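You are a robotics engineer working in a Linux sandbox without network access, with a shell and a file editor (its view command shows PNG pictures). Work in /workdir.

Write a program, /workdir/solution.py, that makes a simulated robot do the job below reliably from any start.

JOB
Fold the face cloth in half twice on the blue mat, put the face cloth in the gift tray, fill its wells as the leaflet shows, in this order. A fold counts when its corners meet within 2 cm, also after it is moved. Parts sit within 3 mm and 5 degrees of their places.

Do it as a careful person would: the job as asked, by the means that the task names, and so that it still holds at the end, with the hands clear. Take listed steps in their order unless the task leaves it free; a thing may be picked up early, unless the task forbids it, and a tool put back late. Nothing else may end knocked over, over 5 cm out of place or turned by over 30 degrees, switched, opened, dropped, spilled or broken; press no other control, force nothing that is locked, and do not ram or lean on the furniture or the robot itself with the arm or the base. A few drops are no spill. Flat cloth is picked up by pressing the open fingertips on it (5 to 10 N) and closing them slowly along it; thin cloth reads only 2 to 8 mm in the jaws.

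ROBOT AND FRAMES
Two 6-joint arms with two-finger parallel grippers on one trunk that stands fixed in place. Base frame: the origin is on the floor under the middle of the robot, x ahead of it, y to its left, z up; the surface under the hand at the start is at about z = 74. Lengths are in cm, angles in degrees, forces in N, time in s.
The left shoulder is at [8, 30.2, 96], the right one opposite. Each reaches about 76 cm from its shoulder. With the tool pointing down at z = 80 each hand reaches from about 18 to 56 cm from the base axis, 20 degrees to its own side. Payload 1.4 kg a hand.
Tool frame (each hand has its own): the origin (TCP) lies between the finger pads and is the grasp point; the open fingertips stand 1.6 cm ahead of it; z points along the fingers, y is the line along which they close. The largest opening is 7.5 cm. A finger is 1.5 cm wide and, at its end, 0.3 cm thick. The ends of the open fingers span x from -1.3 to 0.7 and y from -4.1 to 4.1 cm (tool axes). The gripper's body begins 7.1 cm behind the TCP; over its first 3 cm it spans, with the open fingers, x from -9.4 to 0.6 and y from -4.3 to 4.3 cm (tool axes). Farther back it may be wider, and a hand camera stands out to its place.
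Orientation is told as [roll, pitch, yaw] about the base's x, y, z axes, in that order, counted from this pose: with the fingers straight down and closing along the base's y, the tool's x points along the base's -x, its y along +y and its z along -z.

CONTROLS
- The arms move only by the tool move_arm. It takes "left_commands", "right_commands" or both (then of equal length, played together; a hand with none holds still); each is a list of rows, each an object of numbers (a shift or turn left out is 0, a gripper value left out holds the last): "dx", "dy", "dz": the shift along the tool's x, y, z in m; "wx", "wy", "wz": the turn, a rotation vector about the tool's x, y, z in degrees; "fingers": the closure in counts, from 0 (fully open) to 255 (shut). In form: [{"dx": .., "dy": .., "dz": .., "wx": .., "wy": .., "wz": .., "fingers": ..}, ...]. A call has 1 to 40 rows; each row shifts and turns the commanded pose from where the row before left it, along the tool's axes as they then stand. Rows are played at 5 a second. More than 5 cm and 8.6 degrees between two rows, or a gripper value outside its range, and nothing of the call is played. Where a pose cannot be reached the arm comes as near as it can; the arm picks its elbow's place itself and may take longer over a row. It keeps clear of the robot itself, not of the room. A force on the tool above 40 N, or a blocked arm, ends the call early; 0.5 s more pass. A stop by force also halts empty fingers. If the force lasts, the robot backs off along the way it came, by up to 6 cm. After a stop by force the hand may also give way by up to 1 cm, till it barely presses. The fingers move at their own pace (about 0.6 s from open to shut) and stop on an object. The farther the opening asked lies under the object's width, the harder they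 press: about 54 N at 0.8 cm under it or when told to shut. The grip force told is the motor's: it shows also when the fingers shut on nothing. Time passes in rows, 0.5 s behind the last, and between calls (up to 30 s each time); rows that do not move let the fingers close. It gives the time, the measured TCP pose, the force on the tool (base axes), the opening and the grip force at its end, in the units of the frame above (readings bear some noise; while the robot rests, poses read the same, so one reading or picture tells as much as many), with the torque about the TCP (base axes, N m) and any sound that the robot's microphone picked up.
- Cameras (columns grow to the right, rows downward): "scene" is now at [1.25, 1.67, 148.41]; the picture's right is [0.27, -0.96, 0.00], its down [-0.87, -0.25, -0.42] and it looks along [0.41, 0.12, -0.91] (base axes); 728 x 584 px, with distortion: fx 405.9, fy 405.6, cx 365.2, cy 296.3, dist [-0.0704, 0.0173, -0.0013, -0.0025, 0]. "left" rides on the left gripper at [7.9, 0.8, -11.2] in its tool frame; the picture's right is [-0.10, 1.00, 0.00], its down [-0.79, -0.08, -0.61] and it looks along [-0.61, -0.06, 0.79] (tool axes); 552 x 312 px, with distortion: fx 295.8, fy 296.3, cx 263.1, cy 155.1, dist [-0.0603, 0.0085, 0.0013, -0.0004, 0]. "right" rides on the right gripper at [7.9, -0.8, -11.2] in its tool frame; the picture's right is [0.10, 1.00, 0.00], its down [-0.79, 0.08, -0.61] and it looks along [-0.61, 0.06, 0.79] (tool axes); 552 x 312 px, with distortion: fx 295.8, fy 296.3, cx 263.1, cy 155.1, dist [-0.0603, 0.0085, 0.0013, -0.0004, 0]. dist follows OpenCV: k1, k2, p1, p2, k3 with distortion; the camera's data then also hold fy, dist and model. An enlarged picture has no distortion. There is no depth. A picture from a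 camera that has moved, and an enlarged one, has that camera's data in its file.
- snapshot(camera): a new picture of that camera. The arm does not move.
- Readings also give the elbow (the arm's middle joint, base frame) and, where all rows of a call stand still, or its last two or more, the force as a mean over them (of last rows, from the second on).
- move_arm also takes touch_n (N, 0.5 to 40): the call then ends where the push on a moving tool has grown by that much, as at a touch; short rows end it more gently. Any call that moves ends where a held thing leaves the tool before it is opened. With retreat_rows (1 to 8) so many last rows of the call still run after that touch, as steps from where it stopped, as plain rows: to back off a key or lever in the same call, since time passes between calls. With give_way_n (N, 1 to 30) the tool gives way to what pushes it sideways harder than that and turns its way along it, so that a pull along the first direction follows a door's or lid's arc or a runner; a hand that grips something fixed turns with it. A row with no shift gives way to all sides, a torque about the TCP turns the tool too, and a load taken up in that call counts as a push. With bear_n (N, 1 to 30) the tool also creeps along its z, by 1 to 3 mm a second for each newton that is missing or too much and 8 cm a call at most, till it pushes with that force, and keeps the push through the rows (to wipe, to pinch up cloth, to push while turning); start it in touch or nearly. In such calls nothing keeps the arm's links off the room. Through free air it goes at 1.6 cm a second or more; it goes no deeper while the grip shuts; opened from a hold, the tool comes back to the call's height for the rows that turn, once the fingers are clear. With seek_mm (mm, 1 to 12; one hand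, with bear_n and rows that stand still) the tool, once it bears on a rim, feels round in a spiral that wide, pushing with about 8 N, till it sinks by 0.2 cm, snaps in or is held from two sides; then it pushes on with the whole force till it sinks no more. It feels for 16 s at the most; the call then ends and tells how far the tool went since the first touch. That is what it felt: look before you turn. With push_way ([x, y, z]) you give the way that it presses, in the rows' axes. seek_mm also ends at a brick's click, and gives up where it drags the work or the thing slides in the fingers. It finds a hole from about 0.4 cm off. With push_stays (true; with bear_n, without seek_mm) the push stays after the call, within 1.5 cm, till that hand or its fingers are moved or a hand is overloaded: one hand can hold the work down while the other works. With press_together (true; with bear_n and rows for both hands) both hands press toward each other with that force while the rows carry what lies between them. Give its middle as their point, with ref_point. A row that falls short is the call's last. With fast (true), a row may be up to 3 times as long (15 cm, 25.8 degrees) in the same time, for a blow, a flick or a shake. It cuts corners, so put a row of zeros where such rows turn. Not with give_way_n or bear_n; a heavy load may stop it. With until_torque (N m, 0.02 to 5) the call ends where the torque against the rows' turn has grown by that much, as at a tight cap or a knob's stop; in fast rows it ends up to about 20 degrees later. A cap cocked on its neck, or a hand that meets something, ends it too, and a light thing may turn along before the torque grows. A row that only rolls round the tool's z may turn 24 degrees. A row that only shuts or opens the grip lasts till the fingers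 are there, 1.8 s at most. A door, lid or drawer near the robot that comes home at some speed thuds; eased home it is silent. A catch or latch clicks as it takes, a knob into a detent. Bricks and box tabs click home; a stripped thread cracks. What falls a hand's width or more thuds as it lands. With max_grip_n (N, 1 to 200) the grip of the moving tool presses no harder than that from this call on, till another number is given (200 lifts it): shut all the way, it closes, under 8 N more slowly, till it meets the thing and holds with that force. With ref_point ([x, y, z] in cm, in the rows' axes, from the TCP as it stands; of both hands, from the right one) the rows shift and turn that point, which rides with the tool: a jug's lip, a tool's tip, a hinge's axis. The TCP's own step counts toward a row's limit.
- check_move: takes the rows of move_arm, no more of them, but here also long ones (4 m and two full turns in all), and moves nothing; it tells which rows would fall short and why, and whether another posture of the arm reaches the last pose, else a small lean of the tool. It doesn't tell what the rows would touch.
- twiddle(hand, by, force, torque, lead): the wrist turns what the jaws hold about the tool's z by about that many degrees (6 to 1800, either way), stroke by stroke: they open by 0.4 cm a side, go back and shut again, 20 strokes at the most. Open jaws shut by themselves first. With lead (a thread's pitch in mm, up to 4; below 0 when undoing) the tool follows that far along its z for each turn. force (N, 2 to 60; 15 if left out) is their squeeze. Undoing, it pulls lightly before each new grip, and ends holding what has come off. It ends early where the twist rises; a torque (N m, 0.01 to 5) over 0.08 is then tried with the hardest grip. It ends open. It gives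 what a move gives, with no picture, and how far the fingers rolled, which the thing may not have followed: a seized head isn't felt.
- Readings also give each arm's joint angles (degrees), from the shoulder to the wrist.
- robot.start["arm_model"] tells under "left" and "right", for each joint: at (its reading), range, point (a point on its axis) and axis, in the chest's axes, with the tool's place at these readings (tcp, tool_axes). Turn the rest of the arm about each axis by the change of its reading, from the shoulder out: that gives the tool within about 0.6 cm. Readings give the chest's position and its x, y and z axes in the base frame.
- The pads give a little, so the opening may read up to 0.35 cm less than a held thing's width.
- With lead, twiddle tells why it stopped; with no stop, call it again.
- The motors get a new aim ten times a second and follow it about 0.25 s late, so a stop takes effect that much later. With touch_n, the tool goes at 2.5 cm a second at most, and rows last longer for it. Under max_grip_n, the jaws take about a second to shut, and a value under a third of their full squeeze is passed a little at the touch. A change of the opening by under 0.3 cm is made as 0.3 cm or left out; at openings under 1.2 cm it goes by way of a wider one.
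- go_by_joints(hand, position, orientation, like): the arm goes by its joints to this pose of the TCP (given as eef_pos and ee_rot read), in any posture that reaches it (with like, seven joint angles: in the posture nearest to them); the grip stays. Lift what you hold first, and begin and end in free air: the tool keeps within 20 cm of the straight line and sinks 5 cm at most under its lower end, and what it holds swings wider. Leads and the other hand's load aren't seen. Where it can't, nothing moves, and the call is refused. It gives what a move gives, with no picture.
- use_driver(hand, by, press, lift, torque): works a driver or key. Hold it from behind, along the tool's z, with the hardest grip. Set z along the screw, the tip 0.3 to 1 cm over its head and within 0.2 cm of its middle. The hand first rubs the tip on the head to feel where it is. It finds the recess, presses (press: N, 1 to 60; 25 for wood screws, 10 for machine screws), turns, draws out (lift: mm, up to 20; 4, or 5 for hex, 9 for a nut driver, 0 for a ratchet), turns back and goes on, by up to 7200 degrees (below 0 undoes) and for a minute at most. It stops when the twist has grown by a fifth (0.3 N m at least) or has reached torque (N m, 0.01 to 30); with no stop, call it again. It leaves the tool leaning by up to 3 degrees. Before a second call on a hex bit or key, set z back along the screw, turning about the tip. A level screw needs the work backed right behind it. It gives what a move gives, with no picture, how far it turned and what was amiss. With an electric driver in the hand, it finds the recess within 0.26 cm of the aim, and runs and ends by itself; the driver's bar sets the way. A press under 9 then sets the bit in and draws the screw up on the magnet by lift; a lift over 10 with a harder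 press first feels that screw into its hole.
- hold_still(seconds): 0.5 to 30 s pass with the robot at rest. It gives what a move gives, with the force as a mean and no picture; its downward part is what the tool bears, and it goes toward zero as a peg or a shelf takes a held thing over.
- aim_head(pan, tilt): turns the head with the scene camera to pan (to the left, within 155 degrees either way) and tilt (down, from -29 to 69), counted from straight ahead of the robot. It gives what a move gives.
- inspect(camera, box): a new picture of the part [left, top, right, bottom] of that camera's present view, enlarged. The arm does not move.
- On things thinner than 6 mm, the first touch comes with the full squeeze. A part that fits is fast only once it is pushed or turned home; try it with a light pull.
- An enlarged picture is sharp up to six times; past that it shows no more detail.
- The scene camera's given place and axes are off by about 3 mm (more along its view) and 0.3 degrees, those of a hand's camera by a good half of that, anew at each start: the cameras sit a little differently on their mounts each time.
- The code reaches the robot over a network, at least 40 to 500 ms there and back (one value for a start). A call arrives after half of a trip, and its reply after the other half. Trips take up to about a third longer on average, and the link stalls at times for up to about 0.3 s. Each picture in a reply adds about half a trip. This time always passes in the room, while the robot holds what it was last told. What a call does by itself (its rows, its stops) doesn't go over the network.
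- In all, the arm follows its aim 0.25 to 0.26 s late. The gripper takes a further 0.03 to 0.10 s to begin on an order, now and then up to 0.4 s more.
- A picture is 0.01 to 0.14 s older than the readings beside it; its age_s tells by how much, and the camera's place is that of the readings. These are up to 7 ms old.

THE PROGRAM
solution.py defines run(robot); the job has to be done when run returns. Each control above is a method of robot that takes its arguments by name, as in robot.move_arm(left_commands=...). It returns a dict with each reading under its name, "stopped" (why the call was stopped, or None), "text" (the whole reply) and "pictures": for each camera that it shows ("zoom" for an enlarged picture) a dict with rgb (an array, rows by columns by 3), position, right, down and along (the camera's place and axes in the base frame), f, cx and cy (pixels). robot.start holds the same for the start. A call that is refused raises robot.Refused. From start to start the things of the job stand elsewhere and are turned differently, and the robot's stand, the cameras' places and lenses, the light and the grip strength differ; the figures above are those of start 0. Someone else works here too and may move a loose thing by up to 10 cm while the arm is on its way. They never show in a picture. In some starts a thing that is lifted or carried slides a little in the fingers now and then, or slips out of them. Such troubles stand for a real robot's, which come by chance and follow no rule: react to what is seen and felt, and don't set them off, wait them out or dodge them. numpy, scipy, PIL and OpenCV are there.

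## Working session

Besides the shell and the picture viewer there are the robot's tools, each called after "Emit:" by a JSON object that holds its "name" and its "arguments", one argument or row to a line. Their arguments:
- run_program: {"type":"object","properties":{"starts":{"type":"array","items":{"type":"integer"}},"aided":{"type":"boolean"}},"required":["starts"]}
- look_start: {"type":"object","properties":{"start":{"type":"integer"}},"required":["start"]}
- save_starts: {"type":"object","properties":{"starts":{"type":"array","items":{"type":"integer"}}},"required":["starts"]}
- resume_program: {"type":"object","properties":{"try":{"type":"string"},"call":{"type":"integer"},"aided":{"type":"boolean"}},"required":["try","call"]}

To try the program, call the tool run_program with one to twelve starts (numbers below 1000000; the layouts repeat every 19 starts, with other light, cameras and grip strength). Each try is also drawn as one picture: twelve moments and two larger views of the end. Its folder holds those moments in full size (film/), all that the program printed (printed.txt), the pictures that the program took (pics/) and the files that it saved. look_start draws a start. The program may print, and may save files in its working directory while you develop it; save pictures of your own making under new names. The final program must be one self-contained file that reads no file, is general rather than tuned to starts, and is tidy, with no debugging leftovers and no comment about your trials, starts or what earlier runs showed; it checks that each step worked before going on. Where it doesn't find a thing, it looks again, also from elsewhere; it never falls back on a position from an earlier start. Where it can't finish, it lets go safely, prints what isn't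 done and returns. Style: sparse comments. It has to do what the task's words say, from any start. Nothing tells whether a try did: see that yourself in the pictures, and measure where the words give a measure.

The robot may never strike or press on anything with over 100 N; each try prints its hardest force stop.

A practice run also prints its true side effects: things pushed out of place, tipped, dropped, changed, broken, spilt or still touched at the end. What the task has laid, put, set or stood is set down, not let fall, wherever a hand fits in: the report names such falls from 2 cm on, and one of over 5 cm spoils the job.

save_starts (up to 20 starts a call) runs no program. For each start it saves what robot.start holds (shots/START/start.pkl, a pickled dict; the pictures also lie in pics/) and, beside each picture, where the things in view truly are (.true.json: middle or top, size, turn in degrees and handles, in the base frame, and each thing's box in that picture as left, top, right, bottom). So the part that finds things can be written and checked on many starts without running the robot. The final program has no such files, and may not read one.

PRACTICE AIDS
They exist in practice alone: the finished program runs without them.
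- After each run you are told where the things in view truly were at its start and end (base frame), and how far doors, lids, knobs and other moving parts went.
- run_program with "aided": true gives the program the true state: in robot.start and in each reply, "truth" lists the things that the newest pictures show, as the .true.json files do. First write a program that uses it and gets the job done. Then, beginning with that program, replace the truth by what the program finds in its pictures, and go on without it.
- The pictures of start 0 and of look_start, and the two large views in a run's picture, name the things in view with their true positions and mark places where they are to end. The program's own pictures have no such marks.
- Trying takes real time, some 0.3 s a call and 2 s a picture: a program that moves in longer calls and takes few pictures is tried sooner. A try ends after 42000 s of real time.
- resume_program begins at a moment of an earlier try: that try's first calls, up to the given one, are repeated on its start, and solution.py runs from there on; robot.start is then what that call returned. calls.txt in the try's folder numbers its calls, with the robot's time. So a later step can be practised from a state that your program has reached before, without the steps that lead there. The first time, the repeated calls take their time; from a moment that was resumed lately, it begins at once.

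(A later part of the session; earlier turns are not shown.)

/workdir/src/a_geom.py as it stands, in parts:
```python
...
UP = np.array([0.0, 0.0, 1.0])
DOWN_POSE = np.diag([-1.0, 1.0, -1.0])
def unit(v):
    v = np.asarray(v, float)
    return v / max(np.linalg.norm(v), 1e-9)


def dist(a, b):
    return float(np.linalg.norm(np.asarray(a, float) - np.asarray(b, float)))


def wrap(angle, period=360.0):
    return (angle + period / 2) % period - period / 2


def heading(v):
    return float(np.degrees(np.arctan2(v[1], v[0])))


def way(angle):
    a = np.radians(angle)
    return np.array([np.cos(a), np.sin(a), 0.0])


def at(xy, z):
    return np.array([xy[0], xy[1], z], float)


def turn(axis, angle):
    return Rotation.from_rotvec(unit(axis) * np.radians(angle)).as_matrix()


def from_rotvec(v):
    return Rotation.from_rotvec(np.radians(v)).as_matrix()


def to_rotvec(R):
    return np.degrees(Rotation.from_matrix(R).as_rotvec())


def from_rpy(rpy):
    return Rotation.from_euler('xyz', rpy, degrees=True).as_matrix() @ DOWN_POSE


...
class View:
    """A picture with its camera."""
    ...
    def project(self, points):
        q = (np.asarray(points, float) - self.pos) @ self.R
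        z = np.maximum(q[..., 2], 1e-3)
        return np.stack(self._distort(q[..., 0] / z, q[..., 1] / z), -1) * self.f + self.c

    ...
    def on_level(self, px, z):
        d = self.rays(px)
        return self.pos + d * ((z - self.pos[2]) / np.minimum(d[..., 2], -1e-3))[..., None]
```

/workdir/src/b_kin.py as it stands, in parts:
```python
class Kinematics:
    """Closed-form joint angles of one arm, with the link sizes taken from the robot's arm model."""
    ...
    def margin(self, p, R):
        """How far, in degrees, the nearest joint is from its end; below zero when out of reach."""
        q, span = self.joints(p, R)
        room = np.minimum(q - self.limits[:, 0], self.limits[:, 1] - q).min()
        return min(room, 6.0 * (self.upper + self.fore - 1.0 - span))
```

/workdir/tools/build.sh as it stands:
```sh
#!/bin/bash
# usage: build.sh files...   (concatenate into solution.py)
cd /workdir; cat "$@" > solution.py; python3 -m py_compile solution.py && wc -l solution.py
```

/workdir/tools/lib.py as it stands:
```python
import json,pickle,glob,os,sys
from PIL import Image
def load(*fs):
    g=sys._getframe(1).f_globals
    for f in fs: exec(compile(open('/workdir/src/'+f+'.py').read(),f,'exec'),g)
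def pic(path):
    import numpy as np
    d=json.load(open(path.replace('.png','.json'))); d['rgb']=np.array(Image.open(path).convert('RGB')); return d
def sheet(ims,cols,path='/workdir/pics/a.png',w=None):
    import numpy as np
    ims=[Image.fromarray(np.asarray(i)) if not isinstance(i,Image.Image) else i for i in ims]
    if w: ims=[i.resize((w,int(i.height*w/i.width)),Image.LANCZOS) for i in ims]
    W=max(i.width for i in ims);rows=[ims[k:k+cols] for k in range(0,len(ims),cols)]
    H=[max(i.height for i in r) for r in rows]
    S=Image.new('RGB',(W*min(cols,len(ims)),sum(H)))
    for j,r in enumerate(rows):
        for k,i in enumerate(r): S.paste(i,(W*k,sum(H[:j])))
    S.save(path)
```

```bash
cd /workdir; cat > tools/t3.py <<'E'
import sys; sys.path.insert(0,'tools')
from lib import *
load('a_geom'); np.set_printoptions(precision=2,suppress=True,linewidth=160)
L=pickle.load(open('runs/005_start0/log.pkl','rb'))
views=[View(pic('runs/004_start0/pics/011_zoom.png')),View(pic('runs/004_start0/pics/012_zoom.png'))]+[View(L[k][2]) for k in (0,1,2,3,4,5,6,7,8)]
# params: foam z, 3 circles (u,v,r), 2 rects (u,v,hu,hv)
G0=np.array([1.7, 12.4,6.2,1.8, 12.4,0.3,2.55, 12.4,-6,2.15, 6.6,4.75,1.35,3.3, 6.6,-4.65,1.45,3.7])
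def contours(G):
    out=[]
    a=np.linspace(0,2*np.pi,48,endpoint=False)
    for k in range(3):
        u,v,r=G[1+3*k:4+3*k]; out.append((np.c_[u+r*np.cos(a),v+r*np.sin(a)],np.c_[-np.sin(a),np.cos(a)]))
    for k in range(2):
        u,v,hu,hv=G[10+4*k:14+4*k]; P=[];T=[]
        c=np.array([[-1,-1],[1,-1],[1,1],[-1,1]])
        for i in range(4):
            for t in np.linspace(.08,.92,6 if i%2==0 else 14):
                P.append((c[i]*(1-t)+c[(i+1)%4]*t)*[hu,hv]+[u,v]);T.append((c[(i+1)%4]-c[i])/2)
        out.append((np.array(P),np.array(T)))
    return out
def inside(G,k,q):
    if k<3: u,v,r=G[1+3*k:4+3*k]; return np.hypot(q[:,0]-u,q[:,1]-v)<r-.05
    u,v,hu,hv=G[10+4*(k-3):14+4*(k-3)]; return (abs(q[:,0]-u)<hu-.03)&(abs(q[:,1]-v)<hv-.03)
def model(G):
    P=[];T=[]
    for p,t in contours(G):
        for z in (G[0],.5): P.append(np.c_[p,np.full(len(p),z)]);T.append(np.c_[t,0*t[:,0]])
    c=np.array([[-16.5,-10],[16.5,-10],[16.5,10],[-16.5,10]])
    for z in (2.8,0):
      for i in range(4):
        t=np.linspace(.04,.96,30)[:,None];P.append(np.c_[c[i]*(1-t)+c[(i+1)%4]*t,np.full(30,z)]);T.append(np.tile(at(unit(c[(i+1)%4]-c[i]),0),(30,1)))
    return np.vstack(P),np.vstack(T)
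def visible(G,eye):
    out=[]
    for k,(p,t) in enumerate(contours(G)):
        for z,z2 in ((G[0],.5),(.5,G[0])):
            q=eye[:2]+(p-eye[:2])*(z2-eye[2])/(z-eye[2]); out.append(inside(G,k,q))
    c=np.array([[-16.5,-10],[16.5,-10],[16.5,10],[-16.5,10]])
    for z in (2.8,0):
      for i in range(4):
        t=unit(c[(i+1)%4]-c[i]);n=np.array([t[1],-t[0]]);f=(eye[:2]-c[i])@n>0
        out.append(np.full(30,f!=(z>0)))
    return np.concatenate(out)
def world(P,x): return (P@turn(UP,x[2]).T+[x[0],x[1],74])
X=np.array([43.5,-9.1,5.])
def corr(P,y,v):  # camera error: rotate about camera
    return (P-v.pos-y[3:])@from_rotvec(y[:3])+v.pos
def hits(v,P,T,reach):
    a=v.project(P);b=v.project(P+.01*T);t=b-a;t/=np.linalg.norm(t,axis=1)[:,None];n=np.c_[t[:,1],-t[:,0]]
    s=np.arange(-reach,reach+.01,.5); q=a[:,None]+n[:,None]*s[None,:,None]
    im=v.rgb.astype('f4'); w=cv2.GaussianBlur(im[...,0]-im[...,2],(0,0),.8)
    pr=cv2.remap(w,q[...,0].astype('f4'),q[...,1].astype('f4'),cv2.INTER_LINEAR)
    g=-np.gradient(pr,axis=1); k=g[:,1:-1].argmax(1)+1;i=np.arange(len(k))
    d=.5*(g[i,k-1]-g[i,k+1])/np.minimum(g[i,k-1]-2*g[i,k]+g[i,k+1],-1e-6)
    ok=(g[i,k]>3)&(a[:,0]>reach+2)&(a[:,0]<v.w-reach-2)&(a[:,1]>reach+2)&(a[:,1]<v.h-reach-2)&(abs(d)<1)
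    off=s[k]+.5*d
    return a+n*off[:,None],n,ok
Y=np.zeros((len(views),6));G=G0.copy()
def sgn(v,P,T):
    return 1
# coarse search for hand cams over rotation
from itertools import product
def score(v,y):
    P,T=model(G);eye=turn(UP,-X[2])@(v.pos-[X[0],X[1],74]);vis=visible(G,eye)
    Pw=corr(world(P[vis],X),y,v);Tw=T[vis]@turn(UP,X[2]).T
    a=v.project(Pw);t=v.project(Pw+.01*Tw)-a;t/=np.linalg.norm(t,axis=1)[:,None];n=np.c_[t[:,1],-t[:,0]]
    f=lambda q:cv2.remap(v.wm,q[:,:1].astype('f4'),q[:,1:].astype('f4'),cv2.INTER_LINEAR)
    return np.clip(f(a+3*n)-f(a-3*n),-40,40).sum()
for j,v in enumerate(views):
    im=v.rgb.astype('f4'); v.wm=cv2.GaussianBlur(im[...,0]-im[...,2],(0,0),2)
    if j<2: continue
    best=max(((score(v,np.r_[r,0,0,0]),r) for r in product(np.arange(-6,6.1,1.5),repeat=3)))
    Y[j,:3]=best[1]
def flip(T): return -T
for it,reach in enumerate((12,9,6,4,3,3)):
    obs=[]
    for j,v in enumerate(views):
        P,T=model(G);eye=turn(UP,-X[2])@(v.pos+Y[j,3:]-[X[0],X[1],74]);vis=visible(G,eye)
        h,n,ok=hits(v,corr(world(P,X),Y[j],v),-T@turn(UP,X[2]).T,reach*(2 if j<2 else 1)); obs.append((h,n,ok&vis))
    def res(x):
        g=x[:len(G)] if it>1 else G;y=x[len(G):].reshape(-1,6);P=world(model(g)[0],X);o=[]
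        for j,v in enumerate(views):
            h,n,ok=obs[j];o.append(((v.project(corr(P[ok],y[j],v))-h[ok])*n[ok]).sum(1))
        return np.concatenate(o+[y.ravel()*.02,(x[:len(G)]-G0)*.01])
    r=least_squares(res,np.r_[G,Y.ravel()],loss='cauchy',f_scale=max(.5,reach/5),max_nfev=15)
    G=r.x[:len(G)];Y=r.x[len(G):].reshape(-1,6);print(np.median(abs(r.fun)),[o[2].sum() for o in obs])
print(G);print(Y[:2])
for j in range(2,len(views)):
    r=L[j-2][1];p=np.array(r['right_eef_pos']);v=views[j]
    pt=from_rotvec(Y[j,:3])@(p-v.pos)+v.pos+Y[j,3:]
    print(p,r['right_ee_rot'],'rot',Y[j,:3],'tool',from_rpy(r['right_ee_rot']).T@Y[j,:3],'dTCP',pt-p,r['right_joint angles'])
ims=[]
for j,v in enumerate(views):
    im=v.rgb.copy();P=v.project(corr(world(model(G)[0],X),Y[j],v))[obs[j][2]]
    for q in P: cv2.circle(im,tuple(np.round(q).astype(int)),1,(0,255,0),-1)
    ims.append(im)
sheet(ims[1:7],3)
E
time python3 tools/t3.py
```

```text
0.9418407176915914 [np.int64(306), np.int64(250), np.int64(222), np.int64(193), np.int64(190), np.int64(195), np.int64(193), np.int64(152), np.int64(129), np.int64(206), np.int64(193)]
0.7894600635201982 [np.int64(311), np.int64(253), np.int64(221), np.int64(197), np.int64(192), np.int64(198), np.int64(193), np.int64(154), np.int64(132), np.int64(213), np.int64(201)]
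0.20373130409097515 [np.int64(308), np.int64(254), np.int64(218), np.int64(189), np.int64(185), np.int64(194), np.int64(191), np.int64(155), np.int64(133), np.int64(217), np.int64(201)]
0.1777936971026173 [np.int64(312), np.int64(253), np.int64(217), np.int64(190), np.int64(186), np.int64(191), np.int64(190), np.int64(161), np.int64(138), np.int64(221), np.int64(204)]
0.13589276017810506 [np.int64(311), np.int64(253), np.int64(217), np.int64(190), np.int64(180), np.int64(189), np.int64(192), np.int64(160), np.int64(140), np.int64(220), np.int64(200)]
0.13453621007844577 [np.int64(311), np.int64(253), np.int64(216), np.int64(190), np.int64(181), np.int64(189), np.int64(193), np.int64(160), np.int64(140), np.int64(219), np.int64(199)]
[ 1.62 12.73  6.26  1.73 12.73  0.22  2.44 12.74 -6.13  2.04  6.56  4.85  1.34  3.34  6.56 -4.62  1.44  3.74]
[[ 1.41 -1.97  0.65 -3.74 -2.63 -0.34]
 [-0.04 -0.19  0.19 -0.78 -0.34  0.46]]
[45.63 -6.74 90.92] [0.9, -1.5, -0.3] rot [-0.42  0.83  1.4 ] tool [ 0.39  0.85 -1.39] dTCP [ 0.29 -0.38 -0.23] [27.8, 57.7, 0.0, 34.7, 85.8, 89.9, 28.0]
[44.95 -7.09 84.05] [0.1, 0.0, -0.3] rot [-0.73  1.2   1.41] tool [ 0.73  1.2  -1.4 ] dTCP [ 0.21 -0.39 -0.16] [27.8, 56.0, 0.0, 53.8, 70.1, 89.9, 28.1]
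[45.21 -3.   84.32] [0.6, -0.7, 0.2] rot [-0.65  1.01  1.63] tool [ 0.63  1.03 -1.62] dTCP [ 0.17 -0.38 -0.1 ] [31.7, 63.9, 0.0, 38.0, 77.2, 89.9, 31.6]
[45.03 -7.06 84.16] [0.1, 0.0, -0.3] rot [-0.66  1.21  1.37] tool [ 0.66  1.21 -1.37] dTCP [ 0.24 -0.44 -0.15] [27.8, 56.3, 0.0, 53.0, 70.6, 89.9, 28.0]
[45.08 -7.01 84.16] [0.1, -0.2, 59.9] rot [-0.95  1.29  1.21] tool [-0.64  1.47 -1.2 ] dTCP [ 0.09 -0.35 -0.16] [32.9, 56.6, 0.0, 52.5, 70.8, 89.8, -27.0]
[45.12 -7.01 84.21] [0.0, -0.1, 99.7] rot [-0.75  1.09  1.08] tool [-1.21  0.56 -1.08] dTCP [-0.02 -0.4  -0.19] [35.4, 50.2, 0.0, 64.2, 65.6, 89.9, -64.3]
[45.02 -7.11 84.08] [-0.1, -24.7, 90.4] rot [-0.63  0.85  1.01] tool [-1.2   0.63 -0.56] dTCP [-0.17 -0.31 -0.22] [27.1, 38.7, 0.0, 84.4, 45.2, 68.2, -61.0]
[47.13 -6.92 84.34] [0.4, -25.5, 20.4] rot [-1.18  1.15  1.39] tool [ 0.04  1.5  -1.55] dTCP [ 0.11 -0.42 -0.27] [29.8, 35.9, 0.0, 89.9, 29.0, 93.7, 8.5]
[37.24 -6.97 84.24] [0.0, -0.5, 0.2] rot [-0.87  1.05  1.35] tool [ 0.86  1.05 -1.36] dTCP [ 0.25 -0.59 -0.11] [33.0, 38.6, 0.0, 84.5, 56.5, 90.3, 32.7]
real	0m43.527s
user	0m50.939s
sys	0m0.256s
```

```bash
cd /workdir
cat > src/c_motion.py <<'E'


class Hand:
    def __init__(self, name, start):
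        self.name = name
        self.side = 1 if name == 'left' else -1
        self.kin = Kinematics(start['arm_model'][name], np.array(start['chest position'], float))
        self.read(start)
        self.resync()
        self.width = self.opening

    def read(self, reply):
        n = self.name
        self.p = np.array(reply[n + '_eef_pos'], float)
        self.R = from_rpy(reply[n + '_ee_rot'])
        self.force = np.array(reply[n + '_force'], float)
        self.opening = float(reply[n + '_opening'])

    def resync(self):
        self.aim_p, self.aim_R = self.p.copy(), self.R.copy()


def counts(width):
    return int(round(255 * (1 - np.clip(width, 0, 7.5) / 7.5)))


class Body:
    """The robot's calls, with the commanded poses kept track of."""

    def __init__(self, robot):
        self.robot = robot
        self.left, self.right = Hand('left', robot.start), Hand('right', robot.start)
        self.hands = (self.left, self.right)
        self.last = robot.start

    def note(self, reply):
        self.last = reply
        for h in self.hands:
            h.read(reply)
        return reply

    def play(self, tracks, **options):
        """Plays {hand: [(place, axes, width), ...]}, one entry a row. False if it ended early."""
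        length = max(len(t) for t in tracks.values())
        for first in range(0, length, 40):
            rows = {}
            for h, track in tracks.items():
                rows[h.name + '_commands'] = out = []
                for i in range(first, min(first + 40, length)):
                    p, R, width = track[min(i, len(track) - 1)]
                    row = dict(zip(('dx', 'dy', 'dz'), (h.aim_R.T @ (p - h.aim_p) / 100).tolist()))
                    row.update(zip(('wx', 'wy', 'wz'), to_rotvec(h.aim_R.T @ R).tolist()))
                    if width is not None:
                        row['fingers'], h.width = counts(width), width
                    h.aim_p, h.aim_R = np.array(p, float), R
                    out.append(row)
            reply = self.note(self.robot.move_arm(**rows, **options))
            if reply['stopped'] or any('out of reach' in key for key in reply):
                for h in tracks:
                    h.resync()
                return False
        return True

    def move(self, paths, step=3.5, spin=8.0, **options):
        """Straight lines through {hand: [(place, axes), ...]}; the hands keep step with each other."""
        tracks = {h: [] for h in paths}
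        now = {h: (h.aim_p, h.aim_R) for h in paths}
        for k in range(max(len(p) for p in paths.values())):
            goal = {h: paths[h][min(k, len(paths[h]) - 1)] for h in paths}
            spins = {h: to_rotvec(goal[h][1] @ now[h][1].T) for h in paths}
            n = max(max(dist(goal[h][0], now[h][0]) / step, np.linalg.norm(spins[h]) / spin) for h in paths)
            n = max(1, int(np.ceil(n - 1e-6)))
            for h in paths:
                (p, R), q = now[h], np.asarray(goal[h][0], float)
                tracks[h] += [(p + (q - p) * i / n, from_rotvec(spins[h] * i / n) @ R, None) for i in range(1, n + 1)]
                now[h] = (q, goal[h][1])
        return self.play(tracks, **options)

    def go(self, hand, p, R=None, **options):
        return self.move({hand: [(p, hand.aim_R if R is None else R)]}, **options)

    def jaws(self, hands, width, rows=1, **options):
        return self.play({h: [(h.aim_p, h.aim_R, w) for w in np.linspace(h.width, width, rows + 1)[1:]]
                          for h in hands}, **options)

    def head(self, pan, tilt):
        self.robot.aim_head(pan=float(pan), tilt=float(tilt))

    def snap(self, camera):
        reply = self.robot.snapshot(camera=camera)
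        self.seen = reply
        return View(reply['pictures'][camera])

    def zoom(self, view, points, pad=6, camera='scene'):
        px = view.project(np.asarray(points, float).reshape(-1, 3))
        lo = np.clip(px.min(0) - pad, 0, [view.w - 20, view.h - 20])
        hi = np.clip(px.max(0) + pad, lo + 19, [view.w - 1, view.h - 1])
        box = [int(lo[0]), int(lo[1]), int(hi[0]), int(hi[1])]
        return View(self.robot.inspect(camera=camera, box=box)['pictures']['zoom'])


def grip_axes(yaw, lean=0.0, tip=0.0):
    """Fingers down, turned by yaw; lean swings them along the pads, tip across them."""
    return turn(UP, yaw) @ turn([0, 1, 0], -lean) @ turn([1, 0, 0], tip) @ DOWN_POSE
E
cat > exp/common.py <<'E'

import pickle,time
from PIL import Image
np.set_printoptions(precision=1,suppress=True,linewidth=170)
def truth(b,name='face cloth'):
    for t in b.last.get('truth',[]):
        if t['name']==name and 'centre' in t: return t
def show(b,tag=''):
    t=truth(b)
    print(tag,'t=%.0f'%b.last['time'],*(f"{h.name[0]} {h.p} e{h.p-h.aim_p} Fz{h.force[2]} op{h.opening}" for h in b.hands),b.last['stopped'] or '',[k for k in b.last if 'out of reach' in k] or '')
    if t: print('      C',str(t['own_corners']).replace(', ',','),'open',t.get('lies_open'),'top',t['top_z'],{k:v for k,v in t.items() if k not in('name','centre','corners','top_z','own_corners','lies_open')} or '')
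def tip_low(R,w=7.5):
    return -min((R@np.array([x,y,1.6]))[2] for x in(-.6,.3) for y in(-w/2-.3,w/2+.3))
E
cat > tools/t4.py <<'E'
import sys; sys.path.insert(0,'tools')
from lib import *
load('a_geom','b_kin','c_motion'); np.set_printoptions(precision=1,suppress=True,linewidth=160)
v=View(pic('shots/1/pics/000_scene.png'))
for z in (80,85,89.3): print(z,v.on_level([(173,381),(260,287),(500,408),(620,470),(604,583)],z))
d=pickle.load(open('shots/0/start.pkl','rb'));b=Body(type('R',(),{'start':d}))
for y in (0,8,15,22):
  for z in (76,90,105):
    print('y',y,'z',z,[(yaw,lean,[x for x in range(10,70) if b.right.kin.margin(np.array([x,y,z]),grip_axes(yaw,lean))>2][::-1][:1]) for yaw,lean in((90,0),(90,20),(90,35),(45,35),(0,35),(-45,0))])
E
python3 tools/t4.py
```

```text
80 [[ -8.1  46.6  80. ]
 [ 20.6  42.   80. ]
 [ 18.5 -21.5  80. ]
 [ 17.1 -48.4  80. ]
 [ -3.2 -48.   80. ]]
85 [[ -7.5  43.4  85. ]
 [ 19.2  39.1  85. ]
 [ 17.2 -19.7  85. ]
 [ 15.9 -44.7  85. ]
 [ -2.9 -44.3  85. ]]
89.3 [[ -6.9  40.6  89.3]
 [ 17.9  36.7  89.3]
 [ 16.1 -18.2  89.3]
 [ 14.9 -41.5  89.3]
 [ -2.6 -41.1  89.3]]
y 0 z 76 [(90, 0, [45]), (90, 20, [51]), (90, 35, [54]), (45, 35, [60]), (0, 35, [59]), (-45, 0, [47])]
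y 0 z 90 [(90, 0, [40]), (90, 20, [47]), (90, 35, [51]), (45, 35, [57]), (0, 35, [55]), (-45, 0, [43])]
y 0 z 105 [(90, 0, []), (90, 20, [34]), (90, 35, [42]), (45, 35, [47]), (0, 35, [44]), (-45, 0, [])]
y 8 z 76 [(90, 0, [36]), (90, 20, [45]), (90, 35, [50]), (45, 35, [55]), (0, 35, [52]), (-45, 0, [41])]
y 8 z 90 [(90, 0, [30]), (90, 20, [41]), (90, 35, [47]), (45, 35, [52]), (0, 35, [48]), (-45, 0, [37])]
y 8 z 105 [(90, 0, []), (90, 20, [26]), (90, 35, [36]), (45, 35, [40]), (0, 35, [31]), (-45, 0, [])]
y 15 z 76 [(90, 0, [22]), (90, 20, [38]), (90, 35, [45]), (45, 35, [49]), (0, 35, [43]), (-45, 0, [33])]
y 15 z 90 [(90, 0, []), (90, 20, [32]), (90, 35, [41]), (45, 35, [45]), (0, 35, [37]), (-45, 0, [28])]
y 15 z 105 [(90, 0, []), (90, 20, []), (90, 35, [28]), (45, 35, [30]), (0, 35, []), (-45, 0, [])]
y 22 z 76 [(90, 0, []), (90, 20, [26]), (90, 35, [37]), (45, 35, [40]), (0, 35, [23]), (-45, 0, [20])]
y 22 z 90 [(90, 0, []), (90, 20, [15]), (90, 35, [32]), (45, 35, [34]), (0, 35, []), (-45, 0, [])]
y 22 z 105 [(90, 0, []), (90, 20, []), (90, 35, []), (45, 35, []), (0, 35, []), (-45, 0, [])]
```

```bash
cd /workdir
cat > exp/e2.py <<'E'

def run(robot):
    b=Body(robot);L,R=b.hands
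    C=np.array(truth(b)['own_corners'])
    rot=heading(C[3]-C[2])-heading(np.array([9.6,21.1]))
    b.move({L:[([22,48,98],grip_axes(0))],R:[([25,-25,96],grip_axes(0))]})
    b.head(10,62); sc=b.snap('scene')
    yr,yl=18+rot,-97+rot
    pr=C[2]+way(yr)*2+way(yr+90)*1.5; pl=C[3]+way(yl)*2+way(yl-90)*1.5
    Rr,Rl=grip_axes(yr,20),grip_axes(yl,20)
    b.jaws([L,R],5)
    b.move({L:[(at(pl,88),Rl),(at(pl,77.5),Rl)],R:[(at(pr,88),Rr),(at(pr,77.5),Rr)]});show(b,'above')
    z=74+tip_low(Rr)-.4
    b.move({L:[(at(pl,z),Rl)],R:[(at(pr,z),Rr)]},step=1);show(b,'pressed')
    b.snap('left');b.snap('right')
    b.jaws([L,R],0,10);show(b,'closed')
    b.snap('left');b.snap('right')
    b.move({L:[(at(pl,80),Rl)],R:[(at(pr,80),Rr)]},step=2);show(b,'lift')
    b.snap('left');b.snap('right')
    Rr,Rl=grip_axes(90,30),grip_axes(-90,30)
    b.move({L:[([35,17,95],Rl),([33,19,106],Rl)],R:[([33,-5,95],Rr),([33,-5,106],Rr)]},step=2);show(b,'hang')
    b.snap('left');b.snap('right');b.zoom(sc,[[33,-12,110],[33,26,110],[33,-12,74],[33,26,74]])
E
tools/build.sh src/a_geom.py src/b_kin.py src/c_motion.py exp/common.py exp/e2.py
cat > tools/sh.py <<'E'
import sys; sys.path.insert(0,'/workdir/tools')
from lib import *
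# sh.py runprefix cols width [first last] : contact sheet of a run's pictures
d=sorted(glob.glob('/workdir/runs/'+sys.argv[1]+'*'))[-1]
f=[x for x in sorted(glob.glob(d+'/pics/*.png')) if not os.path.basename(x).startswith('000')]
if len(sys.argv)>4: f=eval('f['+sys.argv[4]+']') if ':' in sys.argv[4] else [f[int(i)] for i in sys.argv[4].split(',')]
print([os.path.basename(x)[:-4] for x in f])
sheet([Image.open(x).convert('RGB') for x in f],int(sys.argv[2]),w=int(sys.argv[3]))
E
```

```text
278 solution.py
```

Emit:
{"name": "run_program", "arguments": {
  "starts": [8],
  "aided": true
}}

```text
start 8: the program ran to its end; ended at 28 s after 18 calls; force stops 0; side effects: face cloth is still touched; picture: runs/006_start8/film.png
truly, at the start (base frame, cm): face cloth middle [34.2, 9.8, 76.2], its own corners [[36.8, 16.9, 74.8], [28.9, 10.5, 74.3], [31.7, -4.2, 74.3], [43.5, 15.4, 74.4]], 33% lying open; blue mat top [52.2, 12.0, 74.0], turned 90.0 degrees; gift tray top [32.2, -21.6, 74.5], turned 91.0 degrees; gift tray middle [38.7, -21.5, 75.4], turned -89.0 degrees; bath oil bottle middle [42.5, 29.4, 77.8], turned 71.0 degrees; balm tin middle [32.7, 27.6, 75.4], turned 137.0 degrees; bath fizzer middle [20.2, 55.8, 76.2], turned -132.0 degrees; lilac soap middle [43.5, 55.9, 77.0], turned -76.0 degrees; nail brush middle [24.9, 33.7, 76.3], turned -118.0 degrees; goods board middle [34.2, 45.4, 74.4], turned -91.0 degrees
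truly, at the end (base frame, cm): face cloth middle [32.9, 7.6, 93.4], its own corners [[34.5, 22.0, 81.1], [31.8, -3.7, 79.2], [33.8, -6.8, 103.9], [34.1, 20.2, 104.6]], 10% lying open; blue mat top [52.2, 12.0, 74.0], turned 90.0 degrees; gift tray top [32.2, -21.6, 74.5], turned 91.0 degrees; gift tray middle [38.7, -21.5, 75.4], turned -89.0 degrees; bath oil bottle middle [42.5, 29.4, 77.8], turned 71.0 degrees; balm tin middle [32.7, 27.6, 75.4], turned 137.0 degrees; bath fizzer middle [20.2, 55.8, 76.2], turned -132.0 degrees; lilac soap middle [43.5, 55.9, 77.0], turned -76.0 degrees; nail brush middle [24.9, 33.7, 76.3], turned -118.0 degrees; goods board middle [34.2, 45.4, 74.4], turned -91.0 degrees; gift set leaflet middle [70.3, 18.8, 87.3], turned -79.0 degrees
above t=9 l [41.6 13.9 77.7] e[0.  0.1 0.2] Fz0.8 op5.01 r [33.3 -2.3 77.6] e[-0.   0.1  0.1] Fz2.2 op5.01  
      C [[36.8,16.9,74.8],[28.9,10.5,74.3],[31.7,-4.2,74.3],[43.4,15.4,74.5]] open 0.33 top 79.9 
pressed t=10 l [41.6 13.9 75.8] e[0.  0.1 0.6] Fz14.1 op5.01 r [33.2 -2.4 76. ] e[-0.1 -0.1  0.8] Fz26.5 op4.96  
      C [[36.6,17.1,74.5],[28.9,10.5,74.3],[31.6,-4.2,74.3],[43.8,15.3,74.6]] open 0.33 top 80.0 
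closed t=21 l [40.5 14.1 75.8] e[-1.1  0.3  0.6] Fz15.5 op0.45 r [33.6 -1.1 76. ] e[0.3 1.2 0.8] Fz19.2 op0.39  
      C [[36.7,17.0,74.7],[28.9,10.5,74.3],[31.9,-2.2,74.6],[41.8,15.6,75.1]] open 0.3 top 79.9 
lift t=22 l [41.4 13.8 79.9] e[-0.2 -0.  -0.1] Fz-2.3 op0.42 r [33.2 -2.2 79.8] e[-0.2  0.1 -0.2] Fz-1.5 op0.36  
      C [[36.8,16.7,74.6],[28.9,10.5,74.3],[31.6,-3.6,78.2],[42.7,15.3,79.0]] open 0.34 top 80.3 
hang t=27 l [ 33.1  19.  105.8] e[ 0.1 -0.  -0.2] Fz-1.7 op0.42 r [ 33.1  -5.  105.9] e[ 0.1 -0.  -0.1] Fz-2.7 op0.34  
      C [[34.9,21.6,81.1],[31.8,-4.0,79.2],[33.8,-6.8,103.9],[34.1,20.2,104.6]] open 0.11 top 105.9
```

```bash
cd /workdir; python3 tools/sh.py 006 4 500 1:
```

```text
['008_left', '009_right', '012_left', '013_right', '015_left', '016_right', '019_left', '020_right', '021_zoom']
```

View /workdir/pics/a.png

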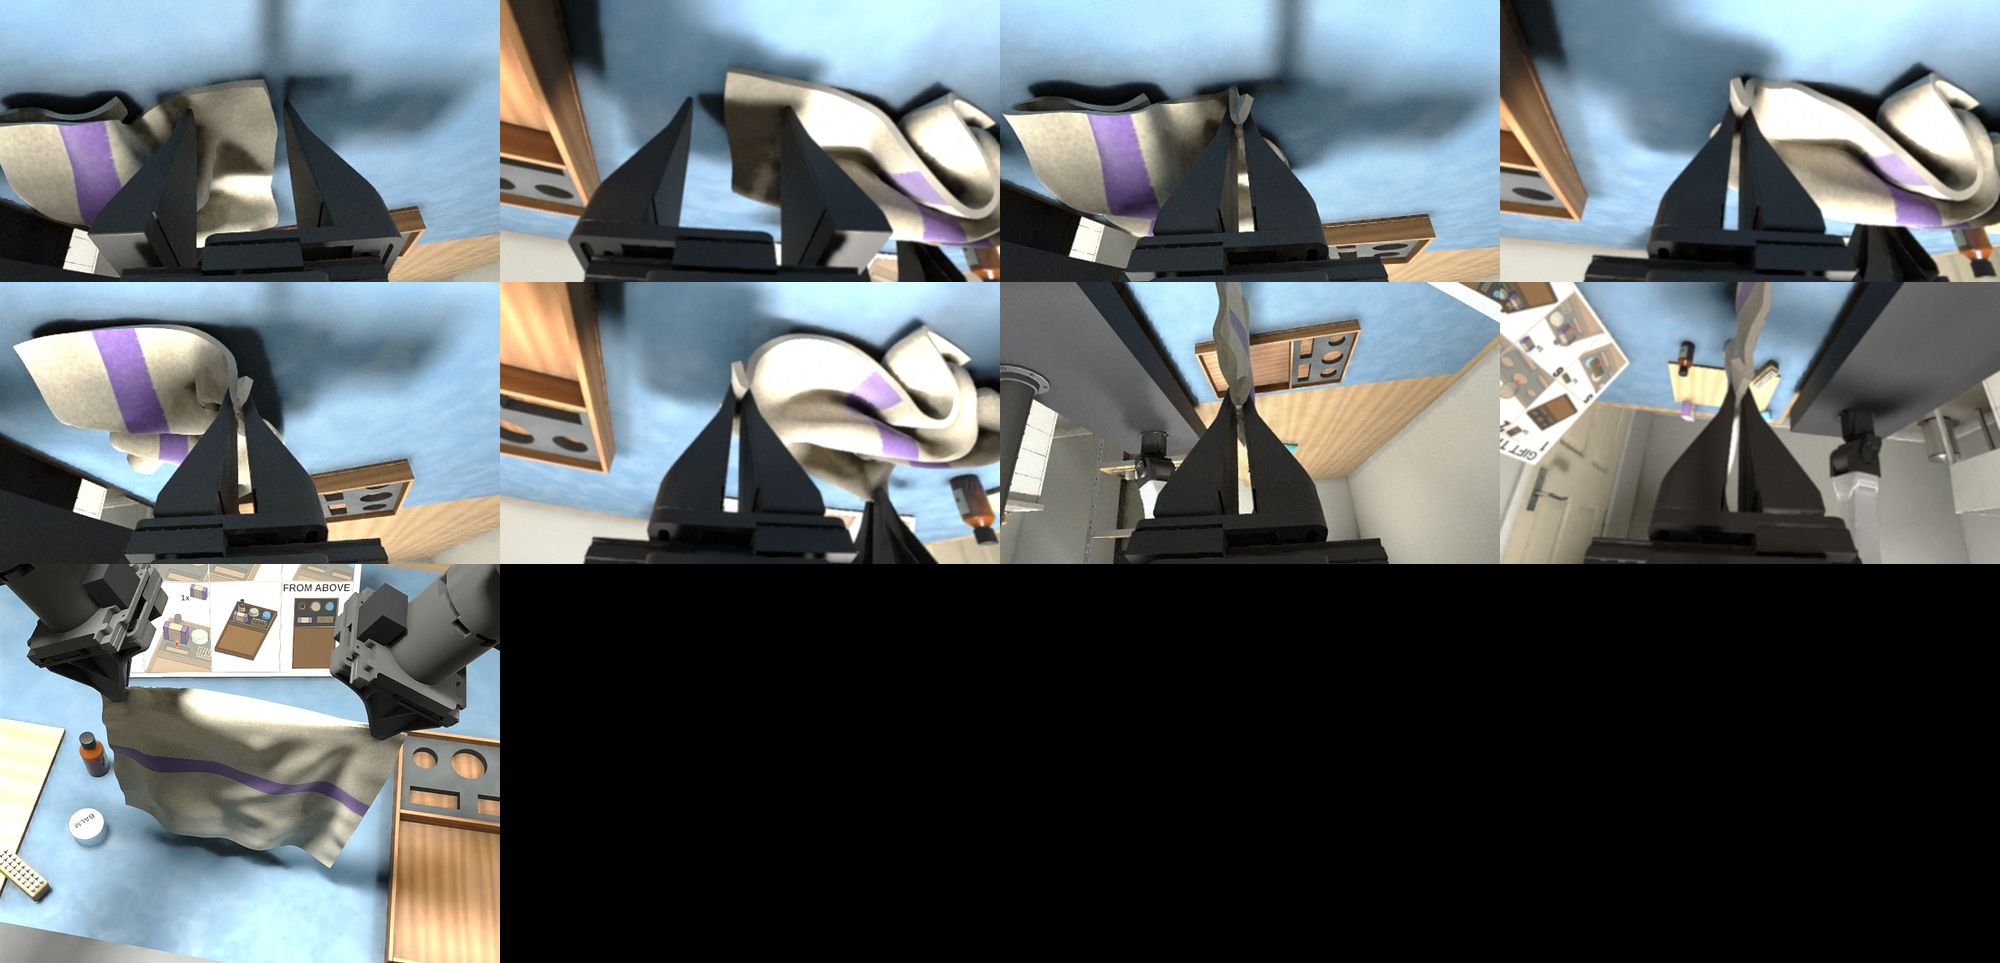

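```bash
cd /workdir; cat runs/006_start8/calls.txt | tail -6; cat >> exp/common.py <<'E'
def body(robot):
    s=robot.start
    if 'arm_model' not in s: s['arm_model']=ARM_MODEL
    b=Body(robot)
    for h in b.hands:
        if h.opening<1.5: h.width=0
    return b
E
python3 -c "
import pickle
print('ARM_MODEL=',pickle.load(open('shots/0/start.pkl','rb'))['arm_model'])" >> exp/common.py
cat > exp/e3.py <<'E'

def run(robot):
    print(list(robot.start))
    b=body(robot);L,R=b.hands
    sc=b.snap('scene')
    Rr,Rl=grip_axes(90,30),grip_axes(-90,30)
    def both(pts,**k): b.move({L:[([x,19,z],Rl) for x,z in pts],R:[([x,-5,z],Rr) for x,z in pts]},**k);show(b,str(pts[-1]))
    both([(26,105),(25,101)],step=2)
    both([(29,97)],step=1.5)
    both([(34,92)],step=1.5)
    both([(38,88)],step=1.5)
    b.zoom(sc,[[20,-12,74],[20,26,74],[42,-12,90],[42,26,90]])
    both([(44,82),(49,78),(50,76)],step=1.5)
    b.zoom(sc,[[20,-12,74],[20,26,74],[55,-12,74],[55,26,74]])
    b.jaws([L,R],3);show(b,'open')
    both([(51,84)])
    b.move({L:[([22,48,98],grip_axes(0))],R:[([25,-25,96],grip_axes(0))]});show(b,'end')
    b.zoom(sc,[[20,-12,74],[20,26,74],[55,-12,74],[55,26,74]])
E
tools/build.sh src/a_geom.py src/b_kin.py src/c_motion.py exp/common.py exp/e3.py
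```

```text
13 22.7 s snapshot
14 23.0 s snapshot
15 27.0 s move_arm
16 27.2 s snapshot
17 27.6 s snapshot
18 27.9 s inspect
282 solution.py
```

Emit:
{"name": "resume_program", "arguments": {
  "try": "006_start8",
  "call": 15,
  "aided": true
}}

```text
start 8: the program ran to its end; ended at 50 s after 12 calls; force stops 0; side effects: none; picture: runs/007_start8/film.png
truly, at the start (base frame, cm): face cloth middle [34.2, 9.8, 76.2], its own corners [[36.8, 16.9, 74.8], [28.9, 10.5, 74.3], [31.7, -4.2, 74.3], [43.5, 15.4, 74.4]], 33% lying open; blue mat top [52.2, 12.0, 74.0], turned 90.0 degrees; gift tray top [32.2, -21.6, 74.5], turned 91.0 degrees; gift tray middle [38.7, -21.5, 75.4], turned -89.0 degrees; bath oil bottle middle [42.5, 29.4, 77.8], turned 71.0 degrees; balm tin middle [32.7, 27.6, 75.4], turned 137.0 degrees; bath fizzer middle [20.2, 55.8, 76.2], turned -132.0 degrees; lilac soap middle [43.5, 55.9, 77.0], turned -76.0 degrees; nail brush middle [24.9, 33.7, 76.3], turned -118.0 degrees; goods board middle [34.2, 45.4, 74.4], turned -91.0 degrees
truly, at the end (base frame, cm): face cloth middle [39.6, 7.9, 74.3], its own corners [[26.7, 22.9, 74.3], [25.6, -4.6, 74.4], [51.8, -6.7, 74.4], [53.7, 20.4, 74.5]], 97% lying open; blue mat top [52.2, 12.0, 74.0], turned 90.0 degrees; gift tray top [32.2, -21.6, 74.5], turned 91.0 degrees; gift tray middle [38.7, -21.5, 75.4], turned -89.0 degrees; bath oil bottle middle [42.5, 29.4, 77.8], turned 71.0 degrees; balm tin middle [32.7, 27.6, 75.4], turned 137.0 degrees; bath fizzer middle [20.2, 55.8, 76.2], turned -132.0 degrees; lilac soap middle [43.5, 55.9, 77.0], turned -76.0 degrees; nail brush middle [24.9, 33.7, 76.3], turned -118.0 degrees; goods board middle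 [34.2, 45.4, 74.4], turned -91.0 degrees
['stopped', 'text', 'time', 'left_eef_pos', 'left_ee_rot', 'left_force', 'left_ft_torque', 'left_opening', 'left_gripper_force', 'left_joint angles', 'left_elbow', 'right_eef_pos', 'right_ee_rot', 'right_force', 'right_ft_torque', 'right_opening', 'right_gripper_force', 'right_joint angles', 'right_elbow', "left joints allow a turn about the tool's z of", "right joints allow a turn about the tool's z of", 'chest position', 'chest axes', 'head pan, tilt', 'truth', 'pictures', 'arm_model']
(25, 101) t=30 l [ 24.8  18.8 101.3] e[-0.2 -0.2  0.3] Fz0.0 op0.42 r [ 24.8  -5.  101.2] e[-0.2  0.   0.2] Fz2.1 op0.34  
      C [[26.0,22.0,76.5],[23.1,-3.7,74.5],[25.6,-6.8,99.0],[25.8,20.2,100.0]] open 0.11 top 101.3 
(29, 97) t=31 l [28.8 18.9 97.3] e[-0.2 -0.1  0.3] Fz2.0 op0.42 r [28.8 -5.  97.1] e[-0.2 -0.   0.1] Fz-0.4 op0.34  
      C [[26.0,22.7,74.3],[25.6,-4.5,74.4],[29.5,-6.8,95.1],[29.8,20.2,96.0]] open 0.17 top 97.3 
(34, 92) t=33 l [33.8 18.9 92.2] e[-0.2 -0.1  0.2] Fz-1.1 op0.42 r [33.7 -5.  92. ] e[-0.3 -0.   0. ] Fz0.1 op0.34  
      C [[26.2,22.8,74.3],[25.6,-4.6,74.4],[34.3,-6.8,90.0],[34.7,20.3,91.0]] open 0.34 top 92.3 
(38, 88) t=34 l [37.8 19.  88.1] e[-0.2 -0.   0.1] Fz-0.6 op0.42 r [37.7 -4.9 88. ] e[-0.3  0.1  0. ] Fz0.3 op0.34  
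      C [[26.3,22.8,74.3],[25.6,-4.6,74.4],[38.4,-6.7,86.0],[38.7,20.3,87.0]] open 0.49 top 88.3 
(50, 76) t=38 l [49.7 19.1 76.1] e[-0.3  0.1  0.1] Fz3.3 op0.42 r [49.6 -4.6 76.3] e[-0.4  0.4  0.3] Fz5.0 op0.34  
      C [[26.7,23.0,74.3],[25.6,-4.6,74.4],[50.3,-6.3,74.3],[50.7,20.3,75.0]] open 0.91 top 76.3 
open t=45 l [50.  18.9 76.2] e[ 0.  -0.1  0.2] Fz1.8 op3.02 r [49.7 -4.5 76.4] e[-0.3  0.5  0.4] Fz0.6 op2.94  
      C [[26.7,23.0,74.3],[25.6,-4.6,74.4],[50.8,-6.6,74.4],[51.5,20.2,75.2]] open 0.95 top 76.1 
(51, 84) t=46 l [50.8 19.1 83.8] e[-0.2  0.1 -0.2] Fz-1.9 op3.02 r [50.7 -4.7 83.7] e[-0.3  0.3 -0.3] Fz-1.4 op2.94  
      C [[26.7,22.9,74.3],[25.6,-4.6,74.4],[51.8,-6.7,74.4],[53.7,20.4,74.5]] open 0.97 top 75.2 
end t=49 l [21.7 47.8 98.1] e[-0.3 -0.2  0.1] Fz-1.4 op3.02 r [ 25.2 -25.   96. ] e[ 0.2  0.  -0. ] Fz0.4 op2.94  
      C [[26.7,22.9,74.3],[25.6,-4.6,74.4],[51.8,-6.7,74.4],[53.7,20.4,74.5]] open 0.97 top 75.2
```

```bash
cd /workdir; python3 tools/sh.py 007 3 660 -3:; cat runs/007*/calls.txt | tail -14
```

```text
['026_zoom', '029_zoom', '034_zoom']
14 23.0 s snapshot
15 27.0 s move_arm
16 27.2 s snapshot
17 29.5 s move_arm
18 31.0 s move_arm
19 32.7 s move_arm
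20 34.2 s move_arm
21 34.4 s inspect
22 37.9 s move_arm
23 38.1 s inspect
24 44.8 s move_arm
25 46.1 s move_arm
26 49.4 s move_arm
27 49.7 s inspect
```

View /workdir/pics/a.png

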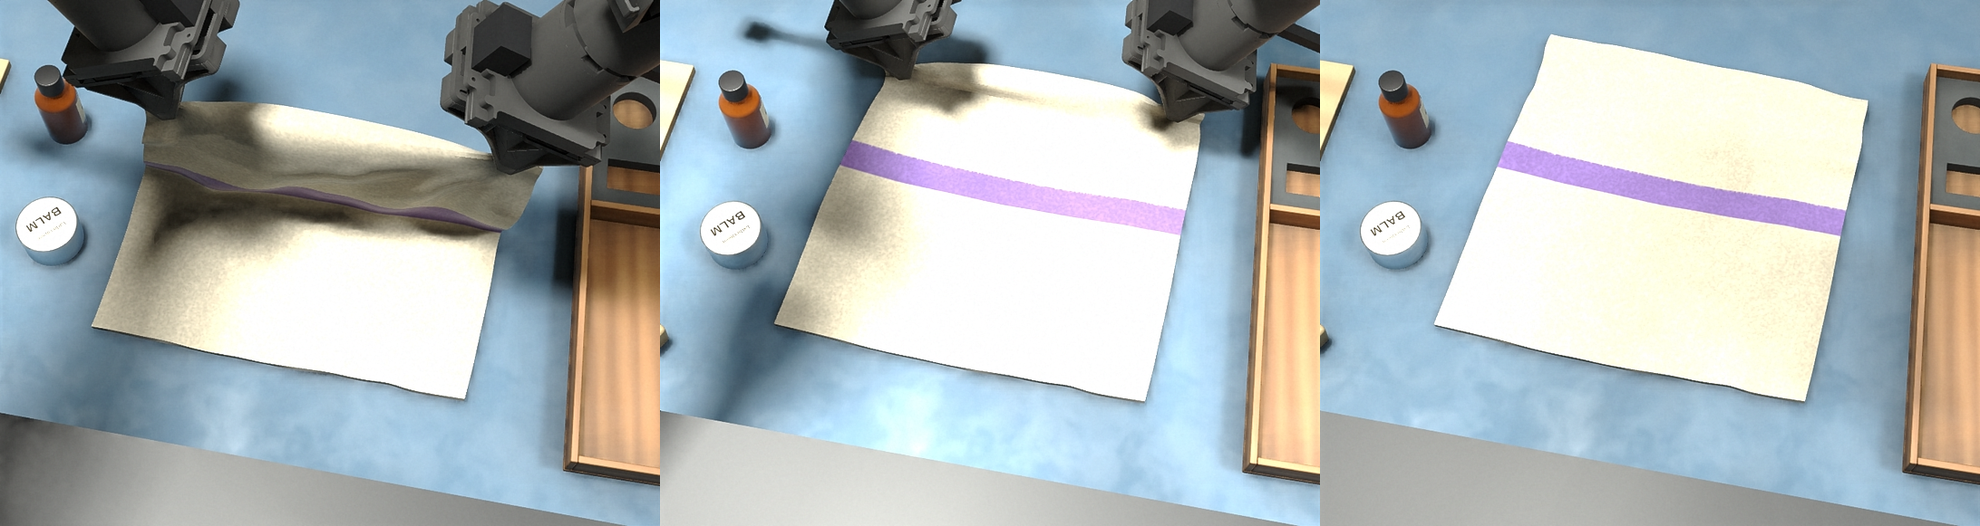

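```bash
cd /workdir
cat >> exp/common.py <<'E'
T0=time.time()
def rt(): return 'real %.0f'%(time.time()-T0)
def corners(b): return np.array(truth(b)['own_corners'])
def pinch(b,h,inner,inward,w,lean=0,flip=False,force=6,rows=8,keep=1.):
    """inner: where the inner finger lands; inward: heading from the edge into the cloth"""
    d=way(inward); yaw=inward+(90 if flip else -90); yaw=wrap(yaw)
    R=grip_axes(yaw,lean)
    off=-(R@np.array([-.3,0,1.6])); off[2]=0
    p=at(inner,0)-d*w/2+off
    z=74+tip_low(R,w)
    b.jaws([h],w)
    b.move({h:[(at(p,z+8),R),(at(p,z+2),R)]})
    dn=(R.T@-UP).tolist()
    b.play({h:[(h.aim_p,R,None)]*6},bear_n=force,push_way=dn);show(b,'bear');print(b.last['text'].split('\n')[-1])
    h.aim_p=at(h.aim_p,h.p[2])
    b.snap(h.name)
    b.play({h:[(h.aim_p+d*keep*(w-x)/2,R,x) for x in np.linspace(w,0,rows+1)[1:]]+[(h.aim_p+d*keep*w/2,R,0)]*2},bear_n=force,push_way=dn);show(b,'closed');print(b.last['text'].split('\n')[-1],rt())
    h.aim_p=at(h.aim_p,h.p[2])
    b.snap(h.name)
    return R
E
cat > exp/e4.py <<'E'

def run(robot):
    b=body(robot);L,R=b.hands
    sc=b.snap('scene');box=[[22,-9,74],[22,26,74],[44,-9,74],[44,26,74]]
    C=corners(b)
    def both(pts,tip,**k):
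        Rr,Rl=turn([0,1,0],-tip)@grip_axes(90,30),turn([0,1,0],-tip)@grip_axes(-90,20)
        b.move({L:[([x+2.2,19+2.4*f,z],Rl) for x,z,f in pts],R:[([x,-5+2.2*f,z],Rr) for x,z,f in pts]},**k);show(b,str(pts[-1])+rt())
    both([(46,81,0),(39,85,.5)],10,step=2)
    both([(32,81,1),(27.5,77,1)],25,step=2)
    b.zoom(sc,box);b.snap('left');b.snap('right')
    b.jaws([L,R],3);show(b,'open')
    b.snap('left');b.snap('right')
    both([(25,81,1),(25,88,1)],15,step=2)
    b.move({L:[([22,48,98],grip_axes(0))],R:[([25,-25,96],grip_axes(0))]});show(b,'end'+rt())
    b.zoom(sc,box)
    C=corners(b)
    e=(C[0]+C[3])/2;f=(C[1]+C[2])/2;d=unit(at(f-e,0));n=np.cross(UP,d)
    mid=e+n*6
    Rg=pinch(b,L,mid+d*3,heading(d),5.5,lean=0,flip=True)
    p=L.aim_p.copy()
    b.move({L:[(p+d*3+UP*5,Rg)]},step=1.5);show(b,'up')
    b.snap('left');b.zoom(sc,box)
    b.move({L:[(p+d*10.5+UP*9,Rg)]},step=1.5);show(b,'up')
    R2=turn(n,25)@Rg
    b.move({L:[(p+d*17+UP*6,R2),(at(f+n*6-d*2.5,77.8),R2)]},step=1.5);show(b,'down')
    b.snap('left');b.zoom(sc,box)
    b.jaws([L],3.5);show(b,'open');b.snap('left')
    b.move({L:[(L.aim_p+d*2+UP*4,R2),(L.aim_p+UP*12,Rg)]},step=2);show(b,'up')
    b.snap('left')
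    b.move({L:[([25,40,96],grip_axes(0))]});show(b,'end'+rt())
    b.zoom(sc,box)
E
tools/build.sh src/a_geom.py src/b_kin.py src/c_motion.py exp/common.py exp/e4.py
```

```text
316 solution.py
```

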